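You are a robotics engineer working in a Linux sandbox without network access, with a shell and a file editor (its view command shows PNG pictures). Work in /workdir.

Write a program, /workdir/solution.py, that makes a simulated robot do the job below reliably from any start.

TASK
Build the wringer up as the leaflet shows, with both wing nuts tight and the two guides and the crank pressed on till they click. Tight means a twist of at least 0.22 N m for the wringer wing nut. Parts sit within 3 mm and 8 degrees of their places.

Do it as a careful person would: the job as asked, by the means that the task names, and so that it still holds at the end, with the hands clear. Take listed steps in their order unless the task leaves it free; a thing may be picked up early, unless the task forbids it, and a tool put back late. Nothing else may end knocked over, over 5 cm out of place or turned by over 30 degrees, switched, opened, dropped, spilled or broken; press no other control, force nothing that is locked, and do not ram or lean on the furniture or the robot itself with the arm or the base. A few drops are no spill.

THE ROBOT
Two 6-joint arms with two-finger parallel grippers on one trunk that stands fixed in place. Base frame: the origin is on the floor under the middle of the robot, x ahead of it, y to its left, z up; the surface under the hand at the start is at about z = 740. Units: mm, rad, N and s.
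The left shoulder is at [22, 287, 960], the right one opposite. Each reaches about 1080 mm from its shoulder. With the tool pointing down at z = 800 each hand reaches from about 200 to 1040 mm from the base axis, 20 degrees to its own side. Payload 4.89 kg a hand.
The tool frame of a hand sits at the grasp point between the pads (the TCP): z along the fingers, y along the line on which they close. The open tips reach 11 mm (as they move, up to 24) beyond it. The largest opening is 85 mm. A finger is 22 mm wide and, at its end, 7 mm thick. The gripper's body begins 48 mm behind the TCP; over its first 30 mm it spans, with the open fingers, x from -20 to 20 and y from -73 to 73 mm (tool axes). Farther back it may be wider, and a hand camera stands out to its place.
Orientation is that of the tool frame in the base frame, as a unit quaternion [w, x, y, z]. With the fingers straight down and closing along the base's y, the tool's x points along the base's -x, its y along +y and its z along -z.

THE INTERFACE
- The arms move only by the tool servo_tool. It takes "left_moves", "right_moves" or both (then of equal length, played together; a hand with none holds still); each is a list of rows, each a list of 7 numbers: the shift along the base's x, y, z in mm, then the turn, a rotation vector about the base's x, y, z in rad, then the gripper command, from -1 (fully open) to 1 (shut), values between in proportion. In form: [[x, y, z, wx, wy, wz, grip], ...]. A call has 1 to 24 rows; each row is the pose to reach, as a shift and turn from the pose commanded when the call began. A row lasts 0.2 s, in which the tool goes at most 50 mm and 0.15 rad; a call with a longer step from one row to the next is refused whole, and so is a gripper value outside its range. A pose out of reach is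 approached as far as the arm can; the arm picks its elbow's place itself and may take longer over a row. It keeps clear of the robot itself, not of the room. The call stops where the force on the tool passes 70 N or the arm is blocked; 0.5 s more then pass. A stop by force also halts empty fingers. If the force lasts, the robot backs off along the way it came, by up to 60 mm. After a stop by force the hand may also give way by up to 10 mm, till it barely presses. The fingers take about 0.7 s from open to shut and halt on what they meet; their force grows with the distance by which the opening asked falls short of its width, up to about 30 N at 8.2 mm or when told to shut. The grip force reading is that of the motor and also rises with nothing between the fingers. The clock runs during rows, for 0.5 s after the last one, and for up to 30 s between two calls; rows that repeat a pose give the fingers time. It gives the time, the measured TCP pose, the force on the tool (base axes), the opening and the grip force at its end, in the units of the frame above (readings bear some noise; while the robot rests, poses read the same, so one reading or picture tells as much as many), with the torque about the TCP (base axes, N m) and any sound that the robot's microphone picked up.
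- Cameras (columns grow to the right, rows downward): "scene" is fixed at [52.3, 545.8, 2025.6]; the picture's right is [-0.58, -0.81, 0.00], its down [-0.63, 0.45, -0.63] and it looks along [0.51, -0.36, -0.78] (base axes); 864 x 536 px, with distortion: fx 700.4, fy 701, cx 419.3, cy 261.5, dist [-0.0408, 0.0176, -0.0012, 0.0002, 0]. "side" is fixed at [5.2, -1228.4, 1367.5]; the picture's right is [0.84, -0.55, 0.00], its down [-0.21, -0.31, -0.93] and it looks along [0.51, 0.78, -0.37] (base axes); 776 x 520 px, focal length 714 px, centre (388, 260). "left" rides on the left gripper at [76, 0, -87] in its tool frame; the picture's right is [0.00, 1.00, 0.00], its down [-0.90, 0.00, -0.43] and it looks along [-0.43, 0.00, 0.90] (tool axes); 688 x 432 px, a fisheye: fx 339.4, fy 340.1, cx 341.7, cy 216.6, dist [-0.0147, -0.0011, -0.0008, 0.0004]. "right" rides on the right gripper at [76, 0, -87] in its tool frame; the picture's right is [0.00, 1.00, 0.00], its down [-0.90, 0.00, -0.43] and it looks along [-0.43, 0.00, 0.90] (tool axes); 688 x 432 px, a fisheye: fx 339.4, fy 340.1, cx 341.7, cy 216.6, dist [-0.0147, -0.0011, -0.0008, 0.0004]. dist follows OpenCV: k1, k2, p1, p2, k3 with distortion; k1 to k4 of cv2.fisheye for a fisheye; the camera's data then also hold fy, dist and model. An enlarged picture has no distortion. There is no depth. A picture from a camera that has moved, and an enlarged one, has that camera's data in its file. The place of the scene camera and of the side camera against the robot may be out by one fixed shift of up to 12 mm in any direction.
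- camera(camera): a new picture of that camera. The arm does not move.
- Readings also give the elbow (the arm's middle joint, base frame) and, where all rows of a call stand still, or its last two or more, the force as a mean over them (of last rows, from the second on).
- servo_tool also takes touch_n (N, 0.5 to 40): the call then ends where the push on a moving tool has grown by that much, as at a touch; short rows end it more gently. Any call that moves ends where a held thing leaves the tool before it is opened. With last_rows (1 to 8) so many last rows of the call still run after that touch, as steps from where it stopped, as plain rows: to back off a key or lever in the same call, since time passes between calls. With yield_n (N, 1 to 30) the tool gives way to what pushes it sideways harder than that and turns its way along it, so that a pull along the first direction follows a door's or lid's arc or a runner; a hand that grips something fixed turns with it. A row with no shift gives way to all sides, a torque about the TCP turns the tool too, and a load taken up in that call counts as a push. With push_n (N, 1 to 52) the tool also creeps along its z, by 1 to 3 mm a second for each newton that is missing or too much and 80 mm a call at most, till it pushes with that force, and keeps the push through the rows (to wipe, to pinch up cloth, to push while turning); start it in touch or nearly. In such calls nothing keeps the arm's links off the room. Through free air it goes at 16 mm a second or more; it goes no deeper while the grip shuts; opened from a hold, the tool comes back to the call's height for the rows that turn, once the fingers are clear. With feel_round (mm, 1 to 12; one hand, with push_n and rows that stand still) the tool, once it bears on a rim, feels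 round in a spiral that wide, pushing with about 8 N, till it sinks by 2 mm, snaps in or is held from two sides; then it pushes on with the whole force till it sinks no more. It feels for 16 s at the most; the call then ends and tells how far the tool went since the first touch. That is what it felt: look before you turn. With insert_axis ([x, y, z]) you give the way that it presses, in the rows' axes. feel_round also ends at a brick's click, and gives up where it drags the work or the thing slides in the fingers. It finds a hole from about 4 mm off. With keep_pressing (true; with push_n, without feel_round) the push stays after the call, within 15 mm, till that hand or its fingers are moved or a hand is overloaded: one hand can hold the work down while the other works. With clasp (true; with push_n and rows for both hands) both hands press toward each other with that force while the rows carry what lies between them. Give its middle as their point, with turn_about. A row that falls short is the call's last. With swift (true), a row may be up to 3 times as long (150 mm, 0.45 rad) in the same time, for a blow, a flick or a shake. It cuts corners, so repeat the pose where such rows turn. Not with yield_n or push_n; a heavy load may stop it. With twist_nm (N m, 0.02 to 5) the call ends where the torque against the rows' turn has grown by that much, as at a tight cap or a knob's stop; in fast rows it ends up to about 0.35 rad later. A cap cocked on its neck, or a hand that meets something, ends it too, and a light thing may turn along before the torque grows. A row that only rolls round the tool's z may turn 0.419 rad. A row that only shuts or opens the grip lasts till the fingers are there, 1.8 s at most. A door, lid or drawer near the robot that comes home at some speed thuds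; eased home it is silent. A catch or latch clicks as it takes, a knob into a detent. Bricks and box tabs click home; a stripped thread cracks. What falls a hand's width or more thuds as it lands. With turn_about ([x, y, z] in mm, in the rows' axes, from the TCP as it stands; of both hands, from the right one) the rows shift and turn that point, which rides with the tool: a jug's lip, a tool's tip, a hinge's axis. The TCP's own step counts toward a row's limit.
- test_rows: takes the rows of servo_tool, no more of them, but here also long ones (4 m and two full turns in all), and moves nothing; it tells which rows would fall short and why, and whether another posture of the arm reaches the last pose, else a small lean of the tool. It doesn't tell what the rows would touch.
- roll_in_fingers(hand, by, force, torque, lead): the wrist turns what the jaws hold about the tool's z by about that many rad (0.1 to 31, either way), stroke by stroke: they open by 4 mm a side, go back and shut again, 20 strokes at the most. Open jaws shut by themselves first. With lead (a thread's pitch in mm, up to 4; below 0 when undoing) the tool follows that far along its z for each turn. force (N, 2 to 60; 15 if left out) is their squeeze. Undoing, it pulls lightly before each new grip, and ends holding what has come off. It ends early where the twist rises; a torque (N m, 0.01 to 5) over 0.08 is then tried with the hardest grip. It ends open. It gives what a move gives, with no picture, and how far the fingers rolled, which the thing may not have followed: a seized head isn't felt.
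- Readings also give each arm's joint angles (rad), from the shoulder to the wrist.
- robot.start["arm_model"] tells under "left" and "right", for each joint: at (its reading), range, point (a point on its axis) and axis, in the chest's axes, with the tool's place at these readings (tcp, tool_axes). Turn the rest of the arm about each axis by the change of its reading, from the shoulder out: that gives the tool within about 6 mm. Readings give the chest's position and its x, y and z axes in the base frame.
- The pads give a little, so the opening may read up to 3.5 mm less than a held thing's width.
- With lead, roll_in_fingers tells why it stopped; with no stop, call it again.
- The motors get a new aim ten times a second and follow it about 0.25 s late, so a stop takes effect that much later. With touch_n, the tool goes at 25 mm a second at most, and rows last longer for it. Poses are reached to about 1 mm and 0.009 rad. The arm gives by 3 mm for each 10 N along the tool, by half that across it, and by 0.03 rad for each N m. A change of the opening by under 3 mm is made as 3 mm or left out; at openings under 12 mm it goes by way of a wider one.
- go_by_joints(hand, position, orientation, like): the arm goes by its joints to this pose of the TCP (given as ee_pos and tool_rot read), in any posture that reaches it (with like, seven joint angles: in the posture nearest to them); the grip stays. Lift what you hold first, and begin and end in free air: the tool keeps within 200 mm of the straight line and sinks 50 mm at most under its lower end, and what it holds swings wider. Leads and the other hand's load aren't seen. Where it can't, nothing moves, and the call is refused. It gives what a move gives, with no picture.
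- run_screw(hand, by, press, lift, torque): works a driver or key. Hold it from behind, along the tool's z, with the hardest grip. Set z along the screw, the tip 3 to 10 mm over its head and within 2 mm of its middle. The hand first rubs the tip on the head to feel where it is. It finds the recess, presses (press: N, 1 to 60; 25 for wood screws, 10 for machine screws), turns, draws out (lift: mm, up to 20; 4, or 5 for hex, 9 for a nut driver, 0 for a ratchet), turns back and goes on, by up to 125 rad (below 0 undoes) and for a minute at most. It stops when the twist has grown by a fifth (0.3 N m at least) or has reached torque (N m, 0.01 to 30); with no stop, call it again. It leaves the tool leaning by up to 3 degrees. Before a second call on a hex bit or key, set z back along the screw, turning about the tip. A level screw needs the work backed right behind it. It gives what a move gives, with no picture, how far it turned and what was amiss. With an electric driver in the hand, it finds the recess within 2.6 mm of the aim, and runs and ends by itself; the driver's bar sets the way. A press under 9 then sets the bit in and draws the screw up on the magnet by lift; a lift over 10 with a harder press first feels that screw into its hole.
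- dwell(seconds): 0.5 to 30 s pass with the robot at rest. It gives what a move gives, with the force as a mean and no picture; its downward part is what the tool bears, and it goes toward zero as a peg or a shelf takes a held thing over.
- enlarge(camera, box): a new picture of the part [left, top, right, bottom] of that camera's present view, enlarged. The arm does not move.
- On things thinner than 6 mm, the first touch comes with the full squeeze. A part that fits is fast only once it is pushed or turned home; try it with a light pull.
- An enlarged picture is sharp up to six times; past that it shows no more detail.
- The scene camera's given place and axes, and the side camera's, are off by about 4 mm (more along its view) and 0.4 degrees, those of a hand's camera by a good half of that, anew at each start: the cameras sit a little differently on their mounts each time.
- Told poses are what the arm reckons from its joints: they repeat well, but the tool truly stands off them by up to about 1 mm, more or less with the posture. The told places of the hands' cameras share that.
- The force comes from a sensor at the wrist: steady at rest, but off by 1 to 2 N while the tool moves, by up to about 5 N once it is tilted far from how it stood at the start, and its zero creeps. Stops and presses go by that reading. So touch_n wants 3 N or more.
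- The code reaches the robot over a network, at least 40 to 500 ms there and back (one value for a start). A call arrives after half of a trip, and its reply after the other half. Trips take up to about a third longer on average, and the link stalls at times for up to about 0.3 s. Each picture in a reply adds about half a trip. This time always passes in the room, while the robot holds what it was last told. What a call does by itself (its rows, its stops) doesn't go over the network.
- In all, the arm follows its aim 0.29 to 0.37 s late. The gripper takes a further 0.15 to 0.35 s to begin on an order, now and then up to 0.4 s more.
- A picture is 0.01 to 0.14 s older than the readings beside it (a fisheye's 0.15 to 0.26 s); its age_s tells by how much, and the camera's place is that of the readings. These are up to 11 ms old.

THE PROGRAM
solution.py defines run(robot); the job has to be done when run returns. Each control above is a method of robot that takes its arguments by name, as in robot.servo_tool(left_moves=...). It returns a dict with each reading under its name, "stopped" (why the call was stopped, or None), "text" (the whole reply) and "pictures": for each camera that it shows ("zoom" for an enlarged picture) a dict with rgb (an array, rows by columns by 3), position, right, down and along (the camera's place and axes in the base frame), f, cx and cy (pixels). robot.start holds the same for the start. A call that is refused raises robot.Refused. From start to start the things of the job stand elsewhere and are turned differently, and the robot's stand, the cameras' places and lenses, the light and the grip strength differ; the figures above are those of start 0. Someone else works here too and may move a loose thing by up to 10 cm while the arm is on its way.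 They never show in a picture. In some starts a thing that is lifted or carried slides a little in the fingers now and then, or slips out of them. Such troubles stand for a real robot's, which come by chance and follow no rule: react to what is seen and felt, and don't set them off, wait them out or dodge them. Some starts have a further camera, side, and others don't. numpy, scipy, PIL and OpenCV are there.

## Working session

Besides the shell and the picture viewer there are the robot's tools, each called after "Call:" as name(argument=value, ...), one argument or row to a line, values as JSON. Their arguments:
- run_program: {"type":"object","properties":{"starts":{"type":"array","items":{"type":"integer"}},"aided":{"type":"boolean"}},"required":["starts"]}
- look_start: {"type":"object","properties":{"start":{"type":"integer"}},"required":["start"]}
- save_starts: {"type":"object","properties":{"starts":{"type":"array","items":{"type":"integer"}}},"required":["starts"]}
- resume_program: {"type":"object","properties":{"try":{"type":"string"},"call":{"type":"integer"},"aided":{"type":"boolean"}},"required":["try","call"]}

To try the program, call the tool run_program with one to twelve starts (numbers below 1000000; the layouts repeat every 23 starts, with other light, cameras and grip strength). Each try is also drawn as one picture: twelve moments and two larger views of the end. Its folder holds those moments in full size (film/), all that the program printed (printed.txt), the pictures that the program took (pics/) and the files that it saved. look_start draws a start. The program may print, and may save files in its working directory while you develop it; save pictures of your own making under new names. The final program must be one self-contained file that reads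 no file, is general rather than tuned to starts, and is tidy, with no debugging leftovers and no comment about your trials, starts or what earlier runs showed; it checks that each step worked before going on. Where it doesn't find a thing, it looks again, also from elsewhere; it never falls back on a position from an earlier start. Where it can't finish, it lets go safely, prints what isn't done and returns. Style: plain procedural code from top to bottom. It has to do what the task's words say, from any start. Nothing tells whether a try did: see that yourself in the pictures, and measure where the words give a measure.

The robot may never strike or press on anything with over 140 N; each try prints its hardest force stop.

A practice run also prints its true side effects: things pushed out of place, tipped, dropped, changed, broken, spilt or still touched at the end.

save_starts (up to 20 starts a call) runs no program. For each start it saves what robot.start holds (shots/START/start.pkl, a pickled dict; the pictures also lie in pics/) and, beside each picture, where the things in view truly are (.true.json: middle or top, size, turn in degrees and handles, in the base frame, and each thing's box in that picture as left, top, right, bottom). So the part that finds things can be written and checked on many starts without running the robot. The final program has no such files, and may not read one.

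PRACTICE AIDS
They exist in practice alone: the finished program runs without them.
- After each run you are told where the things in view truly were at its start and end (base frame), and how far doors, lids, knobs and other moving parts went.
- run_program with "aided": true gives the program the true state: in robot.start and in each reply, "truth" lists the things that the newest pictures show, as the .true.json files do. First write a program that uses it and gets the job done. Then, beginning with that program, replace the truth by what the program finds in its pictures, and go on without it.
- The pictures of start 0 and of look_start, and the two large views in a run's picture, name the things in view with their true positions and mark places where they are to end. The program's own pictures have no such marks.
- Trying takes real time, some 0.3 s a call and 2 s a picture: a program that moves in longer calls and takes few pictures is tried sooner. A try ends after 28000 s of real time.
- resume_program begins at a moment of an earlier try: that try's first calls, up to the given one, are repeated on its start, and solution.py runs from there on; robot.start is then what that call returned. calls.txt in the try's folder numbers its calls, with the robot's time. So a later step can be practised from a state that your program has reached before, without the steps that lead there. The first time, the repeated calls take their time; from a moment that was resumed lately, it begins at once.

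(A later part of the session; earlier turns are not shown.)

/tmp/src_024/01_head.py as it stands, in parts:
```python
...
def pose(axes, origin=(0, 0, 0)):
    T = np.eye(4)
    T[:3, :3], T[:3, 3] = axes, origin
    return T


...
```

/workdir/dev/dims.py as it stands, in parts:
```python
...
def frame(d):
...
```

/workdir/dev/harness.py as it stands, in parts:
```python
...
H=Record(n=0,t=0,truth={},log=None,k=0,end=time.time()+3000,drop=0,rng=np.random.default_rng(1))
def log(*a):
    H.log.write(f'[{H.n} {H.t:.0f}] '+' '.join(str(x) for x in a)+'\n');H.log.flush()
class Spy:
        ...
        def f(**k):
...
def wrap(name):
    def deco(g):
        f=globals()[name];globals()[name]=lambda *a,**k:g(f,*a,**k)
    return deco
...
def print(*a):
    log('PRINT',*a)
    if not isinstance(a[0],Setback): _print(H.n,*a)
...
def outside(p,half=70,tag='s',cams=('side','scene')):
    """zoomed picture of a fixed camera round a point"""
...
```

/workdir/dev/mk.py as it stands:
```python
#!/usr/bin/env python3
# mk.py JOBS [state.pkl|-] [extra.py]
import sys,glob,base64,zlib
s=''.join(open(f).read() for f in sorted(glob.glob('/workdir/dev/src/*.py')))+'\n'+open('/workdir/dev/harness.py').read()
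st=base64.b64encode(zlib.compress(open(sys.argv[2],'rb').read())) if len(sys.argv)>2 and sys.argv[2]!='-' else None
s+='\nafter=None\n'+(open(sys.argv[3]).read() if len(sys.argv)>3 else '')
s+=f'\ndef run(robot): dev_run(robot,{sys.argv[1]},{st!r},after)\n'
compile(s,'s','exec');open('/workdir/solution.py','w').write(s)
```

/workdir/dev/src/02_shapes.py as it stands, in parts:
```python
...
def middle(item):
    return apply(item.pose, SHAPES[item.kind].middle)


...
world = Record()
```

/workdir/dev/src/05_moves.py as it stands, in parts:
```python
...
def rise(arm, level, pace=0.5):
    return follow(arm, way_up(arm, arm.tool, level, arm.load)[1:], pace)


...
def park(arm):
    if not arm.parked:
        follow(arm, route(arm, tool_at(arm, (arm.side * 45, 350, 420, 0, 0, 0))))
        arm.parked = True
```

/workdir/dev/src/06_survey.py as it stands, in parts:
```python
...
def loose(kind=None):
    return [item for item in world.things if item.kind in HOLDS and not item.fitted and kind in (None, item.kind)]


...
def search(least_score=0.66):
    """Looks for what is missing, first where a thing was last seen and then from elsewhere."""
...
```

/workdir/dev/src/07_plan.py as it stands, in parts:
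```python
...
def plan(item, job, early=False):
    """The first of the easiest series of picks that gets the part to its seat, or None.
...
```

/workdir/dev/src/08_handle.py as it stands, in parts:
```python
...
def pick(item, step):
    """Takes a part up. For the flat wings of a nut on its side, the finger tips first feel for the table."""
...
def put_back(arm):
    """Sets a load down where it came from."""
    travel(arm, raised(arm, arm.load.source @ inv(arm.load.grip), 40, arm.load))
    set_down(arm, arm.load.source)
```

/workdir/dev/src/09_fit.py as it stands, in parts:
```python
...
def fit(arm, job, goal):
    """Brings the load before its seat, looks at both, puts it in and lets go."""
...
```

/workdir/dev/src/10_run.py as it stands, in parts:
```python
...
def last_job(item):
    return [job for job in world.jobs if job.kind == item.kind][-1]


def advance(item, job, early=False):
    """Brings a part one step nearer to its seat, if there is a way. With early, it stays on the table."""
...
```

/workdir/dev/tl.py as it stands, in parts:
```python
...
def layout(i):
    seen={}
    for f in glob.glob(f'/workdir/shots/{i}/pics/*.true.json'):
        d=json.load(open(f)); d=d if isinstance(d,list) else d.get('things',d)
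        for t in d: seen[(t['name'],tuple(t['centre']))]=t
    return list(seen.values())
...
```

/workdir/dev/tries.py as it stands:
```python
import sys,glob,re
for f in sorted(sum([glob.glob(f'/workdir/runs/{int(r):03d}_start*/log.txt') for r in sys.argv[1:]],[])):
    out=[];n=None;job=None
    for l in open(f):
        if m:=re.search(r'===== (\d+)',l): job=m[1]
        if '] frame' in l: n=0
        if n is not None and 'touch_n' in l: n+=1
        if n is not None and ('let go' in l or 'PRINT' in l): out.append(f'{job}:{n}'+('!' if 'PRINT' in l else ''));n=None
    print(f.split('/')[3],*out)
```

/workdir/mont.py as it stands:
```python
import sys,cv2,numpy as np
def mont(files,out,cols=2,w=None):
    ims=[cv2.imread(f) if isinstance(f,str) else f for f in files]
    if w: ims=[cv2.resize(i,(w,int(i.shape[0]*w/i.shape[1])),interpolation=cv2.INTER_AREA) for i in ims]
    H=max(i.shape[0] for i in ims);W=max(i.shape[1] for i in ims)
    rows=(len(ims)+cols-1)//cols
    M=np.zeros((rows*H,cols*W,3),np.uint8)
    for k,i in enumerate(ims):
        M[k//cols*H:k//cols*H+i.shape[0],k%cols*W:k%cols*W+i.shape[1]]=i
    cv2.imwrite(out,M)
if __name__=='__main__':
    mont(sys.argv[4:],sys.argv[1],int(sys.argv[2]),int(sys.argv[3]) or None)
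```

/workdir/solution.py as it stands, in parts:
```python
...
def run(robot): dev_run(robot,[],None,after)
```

```bash
cd /workdir/dev; python3 - <<'E'
exec(open('tl.py').read())
m={i:[t['centre'][:2] for t in layout(i) if 'trough' in t['name']][0] for i in range(20)}
open('e14.py','w').write(f'TROUGHS={m}\n'+'''DROPS=(6,13,14)
_do=do
def do(job):
    c=[t['centre'][:2] for t in world.robot.start['truth'] if 'trough' in t['name']][0];L=min(TROUGHS,key=lambda i:norm(np.subtract(TROUGHS[i],c)))
    if L not in DROPS: return _do(job)
    H.rng=np.random.default_rng(int(time.time())+L);H.end=time.time()+1900
    kinds=['wing nut']*3+['guide','spring','pressure block','axle block']*2+['crank','crank','yoke','feed board','trough','red roller','cream roller']
    for kind in ['wing nut']+list(H.rng.permutation(kinds))+list(H.rng.permutation(kinds)):
        kind=str(kind)
        if not loose(kind): continue
        item=loose(kind)[H.rng.integers(len(loose(kind)))];rest=[t for t in loose(kind) if t is not item];job=last_job(item)
        H.drop=.55;world.tried=[];log('=====',99,kind);n=0;ok='LOOP'
        for attempt in range(10):
            try:
                for a in world.arms:
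                    if a.load: put_back(a)
                for s in (.66,.6,.45):
                    if len(loose(kind))<=len(rest): search(s)
                c=sorted(loose(kind),key=lambda t:-min([norm(middle(t)-middle(u)) for u in rest]+[999]))
                if len(c)<=len(rest): ok='LOST';break
                if 'roller' in kind or H.rng.random()<.4 and H.drop:
                    step=plan(c[0],job)
                    if not step: ok='NOWAY';break
                    pick(c[0],step)
                    if H.drop: rise(step.arm,250,.7)
                    H.drop=0;put_back(step.arm);ok='OK';break
                k=H.k
                if not advance(c[0],job,True): ok='NOWAY';break
                if H.k>k: ok='OK';break
            except Setback as e:
                print(e)
                if 'slipped' in str(e): H.drop=0;n+=1
        log('RESULT',kind,ok,n,attempt)
        if ok!='OK':
            for a in world.arms: park(a)
            outside(world.frame.pose[:3,3],420,'o',('scene',));log('TRUE',[(t['centre'],t['yaw'],t['tilt']) for t in H.truth if kind.split()[-1] in t['name']])
@wrap('put')
def _(f,*a): f(*a);H.k+=1
''')
E
./mk.py 'range(16)' - e14.py
```

```text
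(no output)
```

Call:
run_program(
  starts=[24,26,27,28,30,32,75,36,37],
  aided=true,
)

```text
start 24: the program ran to its end; ended at 753 s after 333 calls; force stops 0; side effects: none; picture: runs/027_start24/film.png
truly, at the start (base frame, mm): drip trough middle [674.0, 11.0, 752.0], turned -7.0 degrees; forked axle block middle [753.0, -448.0, 768.0], turned 4.0 degrees; forked axle block middle [703.0, -170.0, 768.0], turned -85.0 degrees; cream driven roller middle [658.0, 216.0, 766.0], turned 180.0 degrees; red top roller middle [732.0, 230.0, 766.0], turned 0.0 degrees; pale pressure block middle [831.0, -606.0, 760.0], turned 78.0 degrees; pale pressure block middle [1023.0, -309.0, 760.0], turned 77.0 degrees; steel coil spring middle [1052.0, -249.0, 756.0], turned 75.0 degrees; steel coil spring middle [780.0, -522.0, 756.0], turned 11.0 degrees; green top yoke middle [909.0, 248.0, 746.0], turned 25.0 degrees; beech feed board middle [979.0, 39.0, 746.0], turned -80.0 degrees; wringer wing nut middle [946.0, -226.0, 748.0], turned 179.0 degrees; wringer wing nut middle [703.0, -235.0, 748.0], turned -5.0 degrees; black cloth guide middle [849.0, -277.0, 751.0], turned 78.0 degrees; black cloth guide middle [709.0, -549.0, 751.0], turned 5.0 degrees; wringer crank middle [855.0, -442.0, 753.0], turned -6.0 degrees
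truly, at the end (base frame, mm): drip trough middle [851.0, -100.0, 764.0], turned 90.0 degrees; forked axle block middle [851.0, -220.0, 850.0], turned 90.0 degrees; forked axle block middle [850.0, 19.0, 849.0], turned -90.0 degrees; cream driven roller middle [851.0, -114.0, 835.0], turned -180.0 degrees; red top roller middle [851.0, -100.0, 875.0], turned 0.0 degrees; pale pressure block middle [850.0, 19.0, 901.0], turned 90.0 degrees; pale pressure block middle [849.0, -220.0, 901.0], turned 90.0 degrees; steel coil spring middle [848.0, 19.0, 926.0], turned 70.0 degrees; steel coil spring middle [780.0, -522.0, 756.0], turned 11.0 degrees; green top yoke middle [909.0, 248.0, 746.0], turned 25.0 degrees; beech feed board middle [979.0, 39.0, 746.0], turned -80.0 degrees; wringer wing nut middle [946.0, -226.0, 748.0], turned 179.0 degrees; wringer wing nut middle [703.0, -235.0, 748.0], turned -5.0 degrees; black cloth guide middle [650.0, -91.0, 751.0], turned -20.0 degrees; black cloth guide middle [709.0, -549.0, 751.0], turned 5.0 degrees; wringer crank middle [871.0, -369.0, 773.0], turned 99.0 degrees
331 no spring can be got at
331 FAILED 8 spring
333 real 616 cpu 64

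start 26: the program ran to its end; ended at 1846 s after 652 calls; force stops 0; side effects: none; picture: runs/027_start26/film.png
truly, at the start (base frame, mm): drip trough middle [690.0, -140.0, 752.0], turned -69.0 degrees; forked axle block middle [825.0, -326.0, 768.0], turned 150.0 degrees; forked axle block middle [906.0, -673.0, 768.0], turned 38.0 degrees; cream driven roller middle [658.0, 166.0, 766.0], turned 180.0 degrees; red top roller middle [732.0, 180.0, 766.0], turned 0.0 degrees; pale pressure block middle [983.0, -239.0, 760.0], turned -117.0 degrees; pale pressure block middle [681.0, -664.0, 760.0], turned 101.0 degrees; steel coil spring middle [638.0, -390.0, 756.0], turned -144.0 degrees; steel coil spring middle [794.0, -470.0, 756.0], turned -71.0 degrees; green top yoke middle [812.0, 185.0, 746.0], turned -87.0 degrees; beech feed board middle [933.0, 216.0, 746.0], turned -105.0 degrees; wringer wing nut middle [957.0, -129.0, 748.0], turned -111.0 degrees; wringer wing nut middle [689.0, -499.0, 748.0], turned 105.0 degrees; black cloth guide middle [843.0, -583.0, 751.0], turned 95.0 degrees; black cloth guide middle [632.0, -599.0, 751.0], turned 41.0 degrees; wringer crank middle [984.0, -455.0, 753.0], turned 1.0 degrees
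truly, at the end (base frame, mm): drip trough middle [851.0, -152.0, 767.0], turned 90.0 degrees; forked axle block middle [850.0, -268.0, 849.0], turned 90.0 degrees; forked axle block middle [851.0, -30.0, 849.0], turned 90.0 degrees; cream driven roller middle [851.0, -162.0, 835.0], turned 180.0 degrees; red top roller middle [850.0, -149.0, 875.0], turned 0.0 degrees; pale pressure block middle [849.0, -269.0, 901.0], turned -90.0 degrees; pale pressure block middle [850.0, -31.0, 901.0], turned 90.0 degrees; steel coil spring middle [849.0, -269.0, 926.0], turned -125.0 degrees; steel coil spring middle [852.0, -31.0, 926.0], turned -69.0 degrees; green top yoke middle [850.0, -151.0, 950.0], turned 90.0 degrees; beech feed board middle [794.0, -150.0, 844.0], turned 90.0 degrees; wringer wing nut middle [873.0, -269.0, 965.0], turned 54.0 degrees; wringer wing nut middle [827.0, -31.0, 965.0], turned 102.0 degrees; black cloth guide middle [794.0, -235.0, 867.0], turned 44.0 degrees; black cloth guide middle [794.0, -65.0, 867.0], turned -45.0 degrees; wringer crank middle [851.0, -334.0, 802.0], turned 1.0 degrees
652 real 1397 cpu 77

start 27: the program ran to its end; ended at 2188 s after 836 calls; force stops 0; side effects: none; picture: runs/027_start27/film.png
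truly, at the start (base frame, mm): drip trough middle [676.0, 49.0, 752.0], turned -92.0 degrees; forked axle block middle [739.0, -197.0, 768.0], turned -146.0 degrees; forked axle block middle [771.0, -355.0, 768.0], turned 157.0 degrees; cream driven roller middle [658.0, 366.0, 766.0], turned 180.0 degrees; red top roller middle [732.0, 380.0, 766.0], turned 0.0 degrees; pale pressure block middle [748.0, 14.0, 760.0], turned 174.0 degrees; pale pressure block middle [648.0, -85.0, 760.0], turned -88.0 degrees; steel coil spring middle [740.0, -261.0, 756.0], turned 49.0 degrees; steel coil spring middle [864.0, -349.0, 756.0], turned -95.0 degrees; green top yoke middle [834.0, 342.0, 746.0], turned -91.0 degrees; beech feed board middle [944.0, 320.0, 746.0], turned 75.0 degrees; wringer wing nut middle [822.0, -117.0, 748.0], turned 118.0 degrees; wringer wing nut middle [914.0, -154.0, 748.0], turned -63.0 degrees; black cloth guide middle [903.0, -422.0, 751.0], turned 120.0 degrees; black cloth guide middle [980.0, -341.0, 751.0], turned 148.0 degrees; wringer crank middle [1018.0, -130.0, 753.0], turned 12.0 degrees
truly, at the end (base frame, mm): drip trough middle [850.0, 48.0, 767.0], turned 90.0 degrees; forked axle block middle [850.0, 170.0, 849.0], turned -90.0 degrees; forked axle block middle [850.0, -69.0, 849.0], turned 90.0 degrees; cream driven roller middle [850.0, 38.0, 835.0], turned -180.0 degrees; red top roller middle [850.0, 51.0, 875.0], turned -180.0 degrees; pale pressure block middle [850.0, -69.0, 901.0], turned 90.0 degrees; pale pressure block middle [850.0, 169.0, 901.0], turned -90.0 degrees; steel coil spring middle [848.0, -68.0, 926.0], turned 50.0 degrees; steel coil spring middle [848.0, 169.0, 926.0], turned -43.0 degrees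; green top yoke middle [849.0, 50.0, 950.0], turned 90.0 degrees; beech feed board middle [794.0, 49.0, 844.0], turned -90.0 degrees; wringer wing nut middle [827.0, 169.0, 965.0], turned -178.0 degrees; wringer wing nut middle [873.0, -69.0, 965.0], turned -160.0 degrees; black cloth guide middle [794.0, 135.0, 867.0], turned -33.0 degrees; black cloth guide middle [794.0, -35.0, 867.0], turned -61.0 degrees; wringer crank middle [850.0, -134.0, 802.0], turned 179.0 degrees
836 real 1650 cpu 127

start 28: the program ran to its end; ended at 1579 s after 629 calls; force stops 0; side effects: wringer nut0 on the floor; picture: runs/027_start28/film.png
truly, at the start (base frame, mm): drip trough middle [676.0, -273.0, 752.0], turned 81.0 degrees; forked axle block middle [630.0, -53.0, 768.0], turned 59.0 degrees; forked axle block middle [792.0, -475.0, 768.0], turned 72.0 degrees; cream driven roller middle [658.0, 216.0, 766.0], turned 180.0 degrees; red top roller middle [732.0, 230.0, 766.0], turned 0.0 degrees; pale pressure block middle [1068.0, -356.0, 760.0], turned 33.0 degrees; pale pressure block middle [812.0, -592.0, 760.0], turned -160.0 degrees; steel coil spring middle [664.0, -591.0, 756.0], turned -145.0 degrees; steel coil spring middle [622.0, -477.0, 756.0], turned -171.0 degrees; green top yoke middle [826.0, 240.0, 746.0], turned -90.0 degrees; beech feed board middle [934.0, 317.0, 746.0], turned -111.0 degrees; wringer wing nut middle [782.0, -330.0, 748.0], turned 175.0 degrees; wringer wing nut middle [867.0, -510.0, 748.0], turned -47.0 degrees; black cloth guide middle [810.0, -266.0, 751.0], turned -144.0 degrees; black cloth guide middle [977.0, -190.0, 751.0], turned -20.0 degrees; wringer crank middle [892.0, -381.0, 753.0], turned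 -23.0 degrees
truly, at the end (base frame, mm): drip trough middle [850.0, -100.0, 764.0], turned 90.0 degrees; forked axle block middle [850.0, 19.0, 849.0], turned 90.0 degrees; forked axle block middle [850.0, -219.0, 849.0], turned 90.0 degrees; cream driven roller middle [851.0, -114.0, 835.0], turned 180.0 degrees; red top roller middle [851.0, -99.0, 875.0], turned 0.0 degrees; pale pressure block middle [850.0, -219.0, 901.0], turned -90.0 degrees; pale pressure block middle [850.0, 19.0, 901.0], turned -90.0 degrees; steel coil spring middle [849.0, 19.0, 926.0], turned -113.0 degrees; steel coil spring middle [848.0, -219.0, 926.0], turned -157.0 degrees; green top yoke middle [850.0, -100.0, 950.0], turned -90.0 degrees; beech feed board middle [934.0, 317.0, 746.0], turned -111.0 degrees; wringer wing nut middle [517.0, 305.0, 7.0], turned -159.0 degrees; wringer wing nut middle [827.0, 19.0, 965.0], turned -171.0 degrees; black cloth guide middle [710.0, -110.0, 756.0], turned -131.0 degrees; black cloth guide middle [977.0, -190.0, 751.0], turned -20.0 degrees; wringer crank middle [892.0, -381.0, 753.0], turned -23.0 degrees
627 no wing nut can be got at
627 FAILED 11 wing nut
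629 real 1222 cpu 78

start 30: the program ran to its end; ended at 1769 s after 747 calls; force stops 0; side effects: none; picture: runs/027_start30/film.png
truly, at the start (base frame, mm): drip trough middle [632.0, 21.0, 752.0], turned -93.0 degrees; forked axle block middle [745.0, 56.0, 768.0], turned 110.0 degrees; forked axle block middle [687.0, -229.0, 768.0], turned -22.0 degrees; cream driven roller middle [658.0, 366.0, 766.0], turned 180.0 degrees; red top roller middle [732.0, 380.0, 766.0], turned 0.0 degrees; pale pressure block middle [1016.0, 29.0, 760.0], turned -18.0 degrees; pale pressure block middle [976.0, -167.0, 760.0], turned -4.0 degrees; steel coil spring middle [912.0, -282.0, 756.0], turned 3.0 degrees; steel coil spring middle [785.0, -290.0, 756.0], turned 98.0 degrees; green top yoke middle [820.0, 414.0, 746.0], turned -88.0 degrees; beech feed board middle [927.0, 287.0, 746.0], turned 98.0 degrees; wringer wing nut middle [630.0, -105.0, 748.0], turned -110.0 degrees; wringer wing nut middle [707.0, -129.0, 748.0], turned -60.0 degrees; black cloth guide middle [732.0, -329.0, 751.0], turned -144.0 degrees; black cloth guide middle [786.0, -348.0, 751.0], turned -136.0 degrees; wringer crank middle [839.0, -164.0, 753.0], turned 16.0 degrees
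truly, at the end (base frame, mm): drip trough middle [850.0, 51.0, 764.0], turned 90.0 degrees; forked axle block middle [850.0, 168.0, 849.0], turned 90.0 degrees; forked axle block middle [850.0, -70.0, 849.0], turned -90.0 degrees; cream driven roller middle [850.0, 37.0, 835.0], turned 180.0 degrees; red top roller middle [851.0, 50.0, 875.0], turned 180.0 degrees; pale pressure block middle [850.0, -70.0, 901.0], turned -90.0 degrees; pale pressure block middle [850.0, 168.0, 901.0], turned 90.0 degrees; steel coil spring middle [848.0, -69.0, 926.0], turned -3.0 degrees; steel coil spring middle [849.0, 168.0, 926.0], turned 142.0 degrees; green top yoke middle [850.0, 50.0, 950.0], turned 90.0 degrees; beech feed board middle [794.0, 50.0, 844.0], turned 90.0 degrees; wringer wing nut middle [873.0, -69.0, 965.0], turned 172.0 degrees; wringer wing nut middle [827.0, 169.0, 965.0], turned -126.0 degrees; black cloth guide middle [794.0, 135.0, 867.0], turned 105.0 degrees; black cloth guide middle [794.0, -35.0, 867.0], turned -57.0 degrees; wringer crank middle [851.0, -136.0, 802.0], turned 4.0 degrees
747 real 1400 cpu 89

start 32: the program ran to its end; ended at 1913 s after 823 calls; force stops 0; side effects: none; picture: runs/027_start32/film.png
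truly, at the start (base frame, mm): drip trough middle [644.0, -91.0, 752.0], turned 78.0 degrees; forked axle block middle [708.0, -455.0, 768.0], turned 127.0 degrees; forked axle block middle [834.0, -489.0, 768.0], turned -136.0 degrees; cream driven roller middle [658.0, 266.0, 766.0], turned 180.0 degrees; red top roller middle [732.0, 280.0, 766.0], turned 0.0 degrees; pale pressure block middle [745.0, -18.0, 760.0], turned -5.0 degrees; pale pressure block middle [682.0, -354.0, 760.0], turned -141.0 degrees; steel coil spring middle [731.0, -139.0, 756.0], turned -73.0 degrees; steel coil spring middle [983.0, -416.0, 756.0], turned -133.0 degrees; green top yoke middle [873.0, 290.0, 746.0], turned -101.0 degrees; beech feed board middle [983.0, -13.0, 746.0], turned 117.0 degrees; wringer wing nut middle [621.0, -434.0, 748.0], turned -27.0 degrees; wringer wing nut middle [839.0, -307.0, 748.0], turned -97.0 degrees; black cloth guide middle [936.0, -558.0, 751.0], turned 130.0 degrees; black cloth guide middle [891.0, -259.0, 751.0], turned -62.0 degrees; wringer crank middle [1012.0, -300.0, 753.0], turned 27.0 degrees
truly, at the end (base frame, mm): drip trough middle [850.0, -50.0, 764.0], turned 90.0 degrees; forked axle block middle [850.0, -169.0, 849.0], turned 90.0 degrees; forked axle block middle [850.0, 70.0, 849.0], turned -90.0 degrees; cream driven roller middle [850.0, -62.0, 835.0], turned 180.0 degrees; red top roller middle [850.0, -49.0, 875.0], turned 0.0 degrees; pale pressure block middle [850.0, -169.0, 901.0], turned -90.0 degrees; pale pressure block middle [850.0, 69.0, 901.0], turned -90.0 degrees; steel coil spring middle [849.0, 69.0, 926.0], turned -46.0 degrees; steel coil spring middle [849.0, -168.0, 926.0], turned -113.0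 degrees; green top yoke middle [849.0, -49.0, 950.0], turned 90.0 degrees; beech feed board middle [794.0, -49.0, 844.0], turned 90.0 degrees; wringer wing nut middle [827.0, 69.0, 965.0], turned -88.0 degrees; wringer wing nut middle [873.0, -169.0, 965.0], turned -126.0 degrees; black cloth guide middle [794.0, 35.0, 867.0], turned 105.0 degrees; black cloth guide middle [794.0, -135.0, 867.0], turned 89.0 degrees; wringer crank middle [850.0, -234.0, 802.0], turned 179.0 degrees
823 real 1489 cpu 98

start 75: the program ran to its end; ended at 302 s after 162 calls; force stops 0; side effects: none; picture: runs/027_start75/film.png
truly, at the start (base frame, mm): drip trough middle [680.0, -243.0, 752.0], turned 77.0 degrees; forked axle block middle [777.0, -521.0, 768.0], turned -89.0 degrees; forked axle block middle [968.0, -372.0, 768.0], turned 151.0 degrees; cream driven roller middle [658.0, 166.0, 766.0], turned 180.0 degrees; red top roller middle [732.0, 180.0, 766.0], turned 0.0 degrees; pale pressure block middle [775.0, -677.0, 760.0], turned -87.0 degrees; pale pressure block middle [637.0, -436.0, 760.0], turned -150.0 degrees; steel coil spring middle [965.0, -441.0, 756.0], turned -156.0 degrees; steel coil spring middle [650.0, -377.0, 756.0], turned -159.0 degrees; green top yoke middle [836.0, 155.0, 746.0], turned -93.0 degrees; beech feed board middle [939.0, 178.0, 746.0], turned 104.0 degrees; wringer wing nut middle [700.0, -619.0, 748.0], turned -132.0 degrees; wringer wing nut middle [864.0, -563.0, 748.0], turned 25.0 degrees; black cloth guide middle [698.0, -421.0, 751.0], turned -29.0 degrees; black cloth guide middle [935.0, -497.0, 751.0], turned -149.0 degrees; wringer crank middle [858.0, -402.0, 753.0], turned 16.0 degrees
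truly, at the end (base frame, mm): drip trough middle [680.0, -243.0, 752.0], turned 77.0 degrees; forked axle block middle [777.0, -521.0, 768.0], turned -89.0 degrees; forked axle block middle [968.0, -372.0, 768.0], turned 151.0 degrees; cream driven roller middle [658.0, 166.0, 766.0], turned 180.0 degrees; red top roller middle [732.0, 180.0, 766.0], turned 0.0 degrees; pale pressure block middle [775.0, -677.0, 760.0], turned -87.0 degrees; pale pressure block middle [637.0, -436.0, 760.0], turned -150.0 degrees; steel coil spring middle [965.0, -441.0, 756.0], turned -156.0 degrees; steel coil spring middle [650.0, -377.0, 756.0], turned -159.0 degrees; green top yoke middle [836.0, 155.0, 746.0], turned -93.0 degrees; beech feed board middle [939.0, 178.0, 746.0], turned 104.0 degrees; wringer wing nut middle [700.0, -619.0, 748.0], turned -132.0 degrees; wringer wing nut middle [867.0, -562.0, 747.0], turned 26.0 degrees; black cloth guide middle [646.0, -539.0, 756.0], turned -10.0 degrees; black cloth guide middle [935.0, -497.0, 751.0], turned -149.0 degrees; wringer crank middle [1034.0, -147.0, 753.0], turned -130.0 degrees
162 [('dev_run', 1929), ('do', 1976), ('advance', 1723), ('plan_shove', 1340), ('_amin', 47)] ValueError('zero-size array to reduction operation minimum which has no identity')
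162 real 259 cpu 30

start 36: the program ran to its end; ended at 1401 s after 607 calls; force stops 0; side effects: none; picture: runs/027_start36/film.png
truly, at the start (base frame, mm): drip trough middle [649.0, -89.0, 752.0], turned -92.0 degrees; forked axle block middle [686.0, -409.0, 768.0], turned 140.0 degrees; forked axle block middle [759.0, -552.0, 768.0], turned 86.0 degrees; cream driven roller middle [658.0, 166.0, 766.0], turned 180.0 degrees; red top roller middle [732.0, 180.0, 766.0], turned 0.0 degrees; pale pressure block middle [943.0, -163.0, 760.0], turned -159.0 degrees; pale pressure block middle [664.0, -322.0, 760.0], turned -71.0 degrees; steel coil spring middle [645.0, -234.0, 756.0], turned 118.0 degrees; steel coil spring middle [787.0, -617.0, 756.0], turned -31.0 degrees; green top yoke middle [829.0, 248.0, 746.0], turned -88.0 degrees; beech feed board middle [957.0, 192.0, 746.0], turned 110.0 degrees; wringer wing nut middle [915.0, -413.0, 748.0], turned 14.0 degrees; wringer wing nut middle [940.0, -329.0, 748.0], turned 175.0 degrees; black cloth guide middle [1000.0, -541.0, 751.0], turned -70.0 degrees; black cloth guide middle [669.0, -673.0, 751.0], turned 60.0 degrees; wringer crank middle [817.0, -376.0, 753.0], turned -18.0 degrees
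truly, at the end (base frame, mm): drip trough middle [925.0, -543.0, 752.0], turned 170.0 degrees; forked axle block middle [646.0, -499.0, 769.0], turned 70.0 degrees; forked axle block middle [759.0, -552.0, 768.0], turned 86.0 degrees; cream driven roller middle [656.0, 166.0, 766.0], turned 180.0 degrees; red top roller middle [732.0, 180.0, 766.0], turned 0.0 degrees; pale pressure block middle [725.0, -419.0, 760.0], turned -110.0 degrees; pale pressure block middle [664.0, -322.0, 760.0], turned -71.0 degrees; steel coil spring middle [645.0, -234.0, 756.0], turned 109.0 degrees; steel coil spring middle [705.0, -219.0, 756.0], turned -34.0 degrees; green top yoke middle [830.0, 420.0, 746.0], turned 6.0 degrees; beech feed board middle [957.0, 192.0, 746.0], turned 110.0 degrees; wringer wing nut middle [945.0, -402.0, 747.0], turned -101.0 degrees; black cloth guide middle [934.0, -285.0, 751.0], turned 109.0 degrees; black cloth guide middle [669.0, -673.0, 751.0], turned 60.0 degrees; wringer crank middle [926.0, -510.0, 757.0], turned -84.0 degrees
607 [('dev_run', 1929), ('do', 1976), ('advance', 1723), ('plan_shove', 1340), ('_amin', 47)] ValueError('zero-size array to reduction operation minimum which has no identity')
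607 real 1228 cpu 184

start 37: the program ran to its end; ended at 2667 s after 1306 calls; force stops 1, the hardest at 70 N; side effects: wringer guide1 on the floor; picture: runs/027_start37/film.png
truly, at the start (base frame, mm): drip trough middle [731.0, -68.0, 752.0], turned 97.0 degrees; forked axle block middle [649.0, -78.0, 768.0], turned 165.0 degrees; forked axle block middle [674.0, -208.0, 768.0], turned 73.0 degrees; cream driven roller middle [658.0, 266.0, 766.0], turned 180.0 degrees; red top roller middle [732.0, 280.0, 766.0], turned 0.0 degrees; pale pressure block middle [966.0, -107.0, 760.0], turned 83.0 degrees; pale pressure block middle [689.0, -282.0, 760.0], turned 18.0 degrees; steel coil spring middle [922.0, -196.0, 756.0], turned 177.0 degrees; steel coil spring middle [877.0, -281.0, 756.0], turned -174.0 degrees; green top yoke middle [844.0, 279.0, 746.0], turned -85.0 degrees; beech feed board middle [952.0, 259.0, 746.0], turned 94.0 degrees; wringer wing nut middle [746.0, -468.0, 748.0], turned -123.0 degrees; wringer wing nut middle [705.0, -375.0, 748.0], turned -115.0 degrees; black cloth guide middle [1117.0, -312.0, 751.0], turned -87.0 degrees; black cloth guide middle [999.0, -376.0, 751.0], turned -60.0 degrees; wringer crank middle [901.0, -365.0, 753.0], turned -14.0 degrees
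truly, at the end (base frame, mm): drip trough middle [649.0, -60.0, 752.0], turned 70.0 degrees; forked axle block middle [790.0, -320.0, 769.0], turned 90.0 degrees; forked axle block middle [649.0, -200.0, 769.0], turned 110.0 degrees; cream driven roller middle [658.0, 267.0, 766.0], turned -180.0 degrees; red top roller middle [732.0, 280.0, 766.0], turned 0.0 degrees; pale pressure block middle [792.0, -379.0, 760.0], turned 77.0 degrees; pale pressure block middle [689.0, -282.0, 760.0], turned 18.0 degrees; steel coil spring middle [709.0, -140.0, 756.0], turned -97.0 degrees; steel coil spring middle [869.0, -280.0, 756.0], turned -162.0 degrees; green top yoke middle [870.0, 340.0, 746.0], turned 70.0 degrees; beech feed board middle [830.0, 519.0, 746.0], turned -174.0 degrees; wringer wing nut middle [709.0, 81.0, 749.0], turned -150.0 degrees; wringer wing nut middle [730.0, -60.0, 749.0], turned -90.0 degrees; black cloth guide middle [950.0, -259.0, 756.0], turned -121.0 degrees; black cloth guide middle [1197.0, -371.0, 11.0], turned -2.0 degrees; wringer crank middle [930.0, -399.0, 773.0], turned -1.0 degrees
1306 [('dev_run', 1929), ('do', 1966), ('search', 978), ('travel', 809), ('follow', 770), ('play', 747), ('f', 1826)] TimeoutError()
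1306 real 2046 cpu 190
```

```bash
cd /workdir; ls; ls dev dev/src; wc -l dev/src/*
```

```text
dev
mont.py
pics
runs
shots
solution.py
start0
dev:
c1.py
c2.py
c3.py
c4.py
c5.py
cal.pkl
cal2.pkl
col.pkl
d2.py
dims.py
dry.py
e1.py
e10.py
e11.py
e12.py
e13.py
e14.py
e2.py
e3.py
e4.py
e5.py
e6.py
e7.py
e8.py
e9.py
ed.py
f1.py
f2.py
f3.py
f4.py
fitdims.py
geo.py
harness.py
k1.py
lay.py
lay2.py
lg.sh
lib0.py
mk.py
mk.sh
mkstate.py
p1.py
p2.py
p3.py
p4.py
p5.py
p6.py
p7.py
p8.py
p9.py
src
t1.py
t10.py
t11.py
t12.py
t13.py
t14.py
t15.py
t16.py
t2.py
t3.py
t4.py
t5.py
t6.py
t7.py
t8.py
t9.py
tl.py
tri.py
tries.py

dev/src:
01_head.py
02_shapes.py
03_reach.py
04_vision.py
05_moves.py
06_survey.py
07_plan.py
08_handle.py
09_fit.py
10_run.py
   72 dev/src/01_head.py
  178 dev/src/02_shapes.py
  126 dev/src/03_reach.py
  344 dev/src/04_vision.py
   98 dev/src/05_moves.py
  204 dev/src/06_survey.py
  362 dev/src/07_plan.py
  133 dev/src/08_handle.py
  180 dev/src/09_fit.py
  117 dev/src/10_run.py
 1814 total
```

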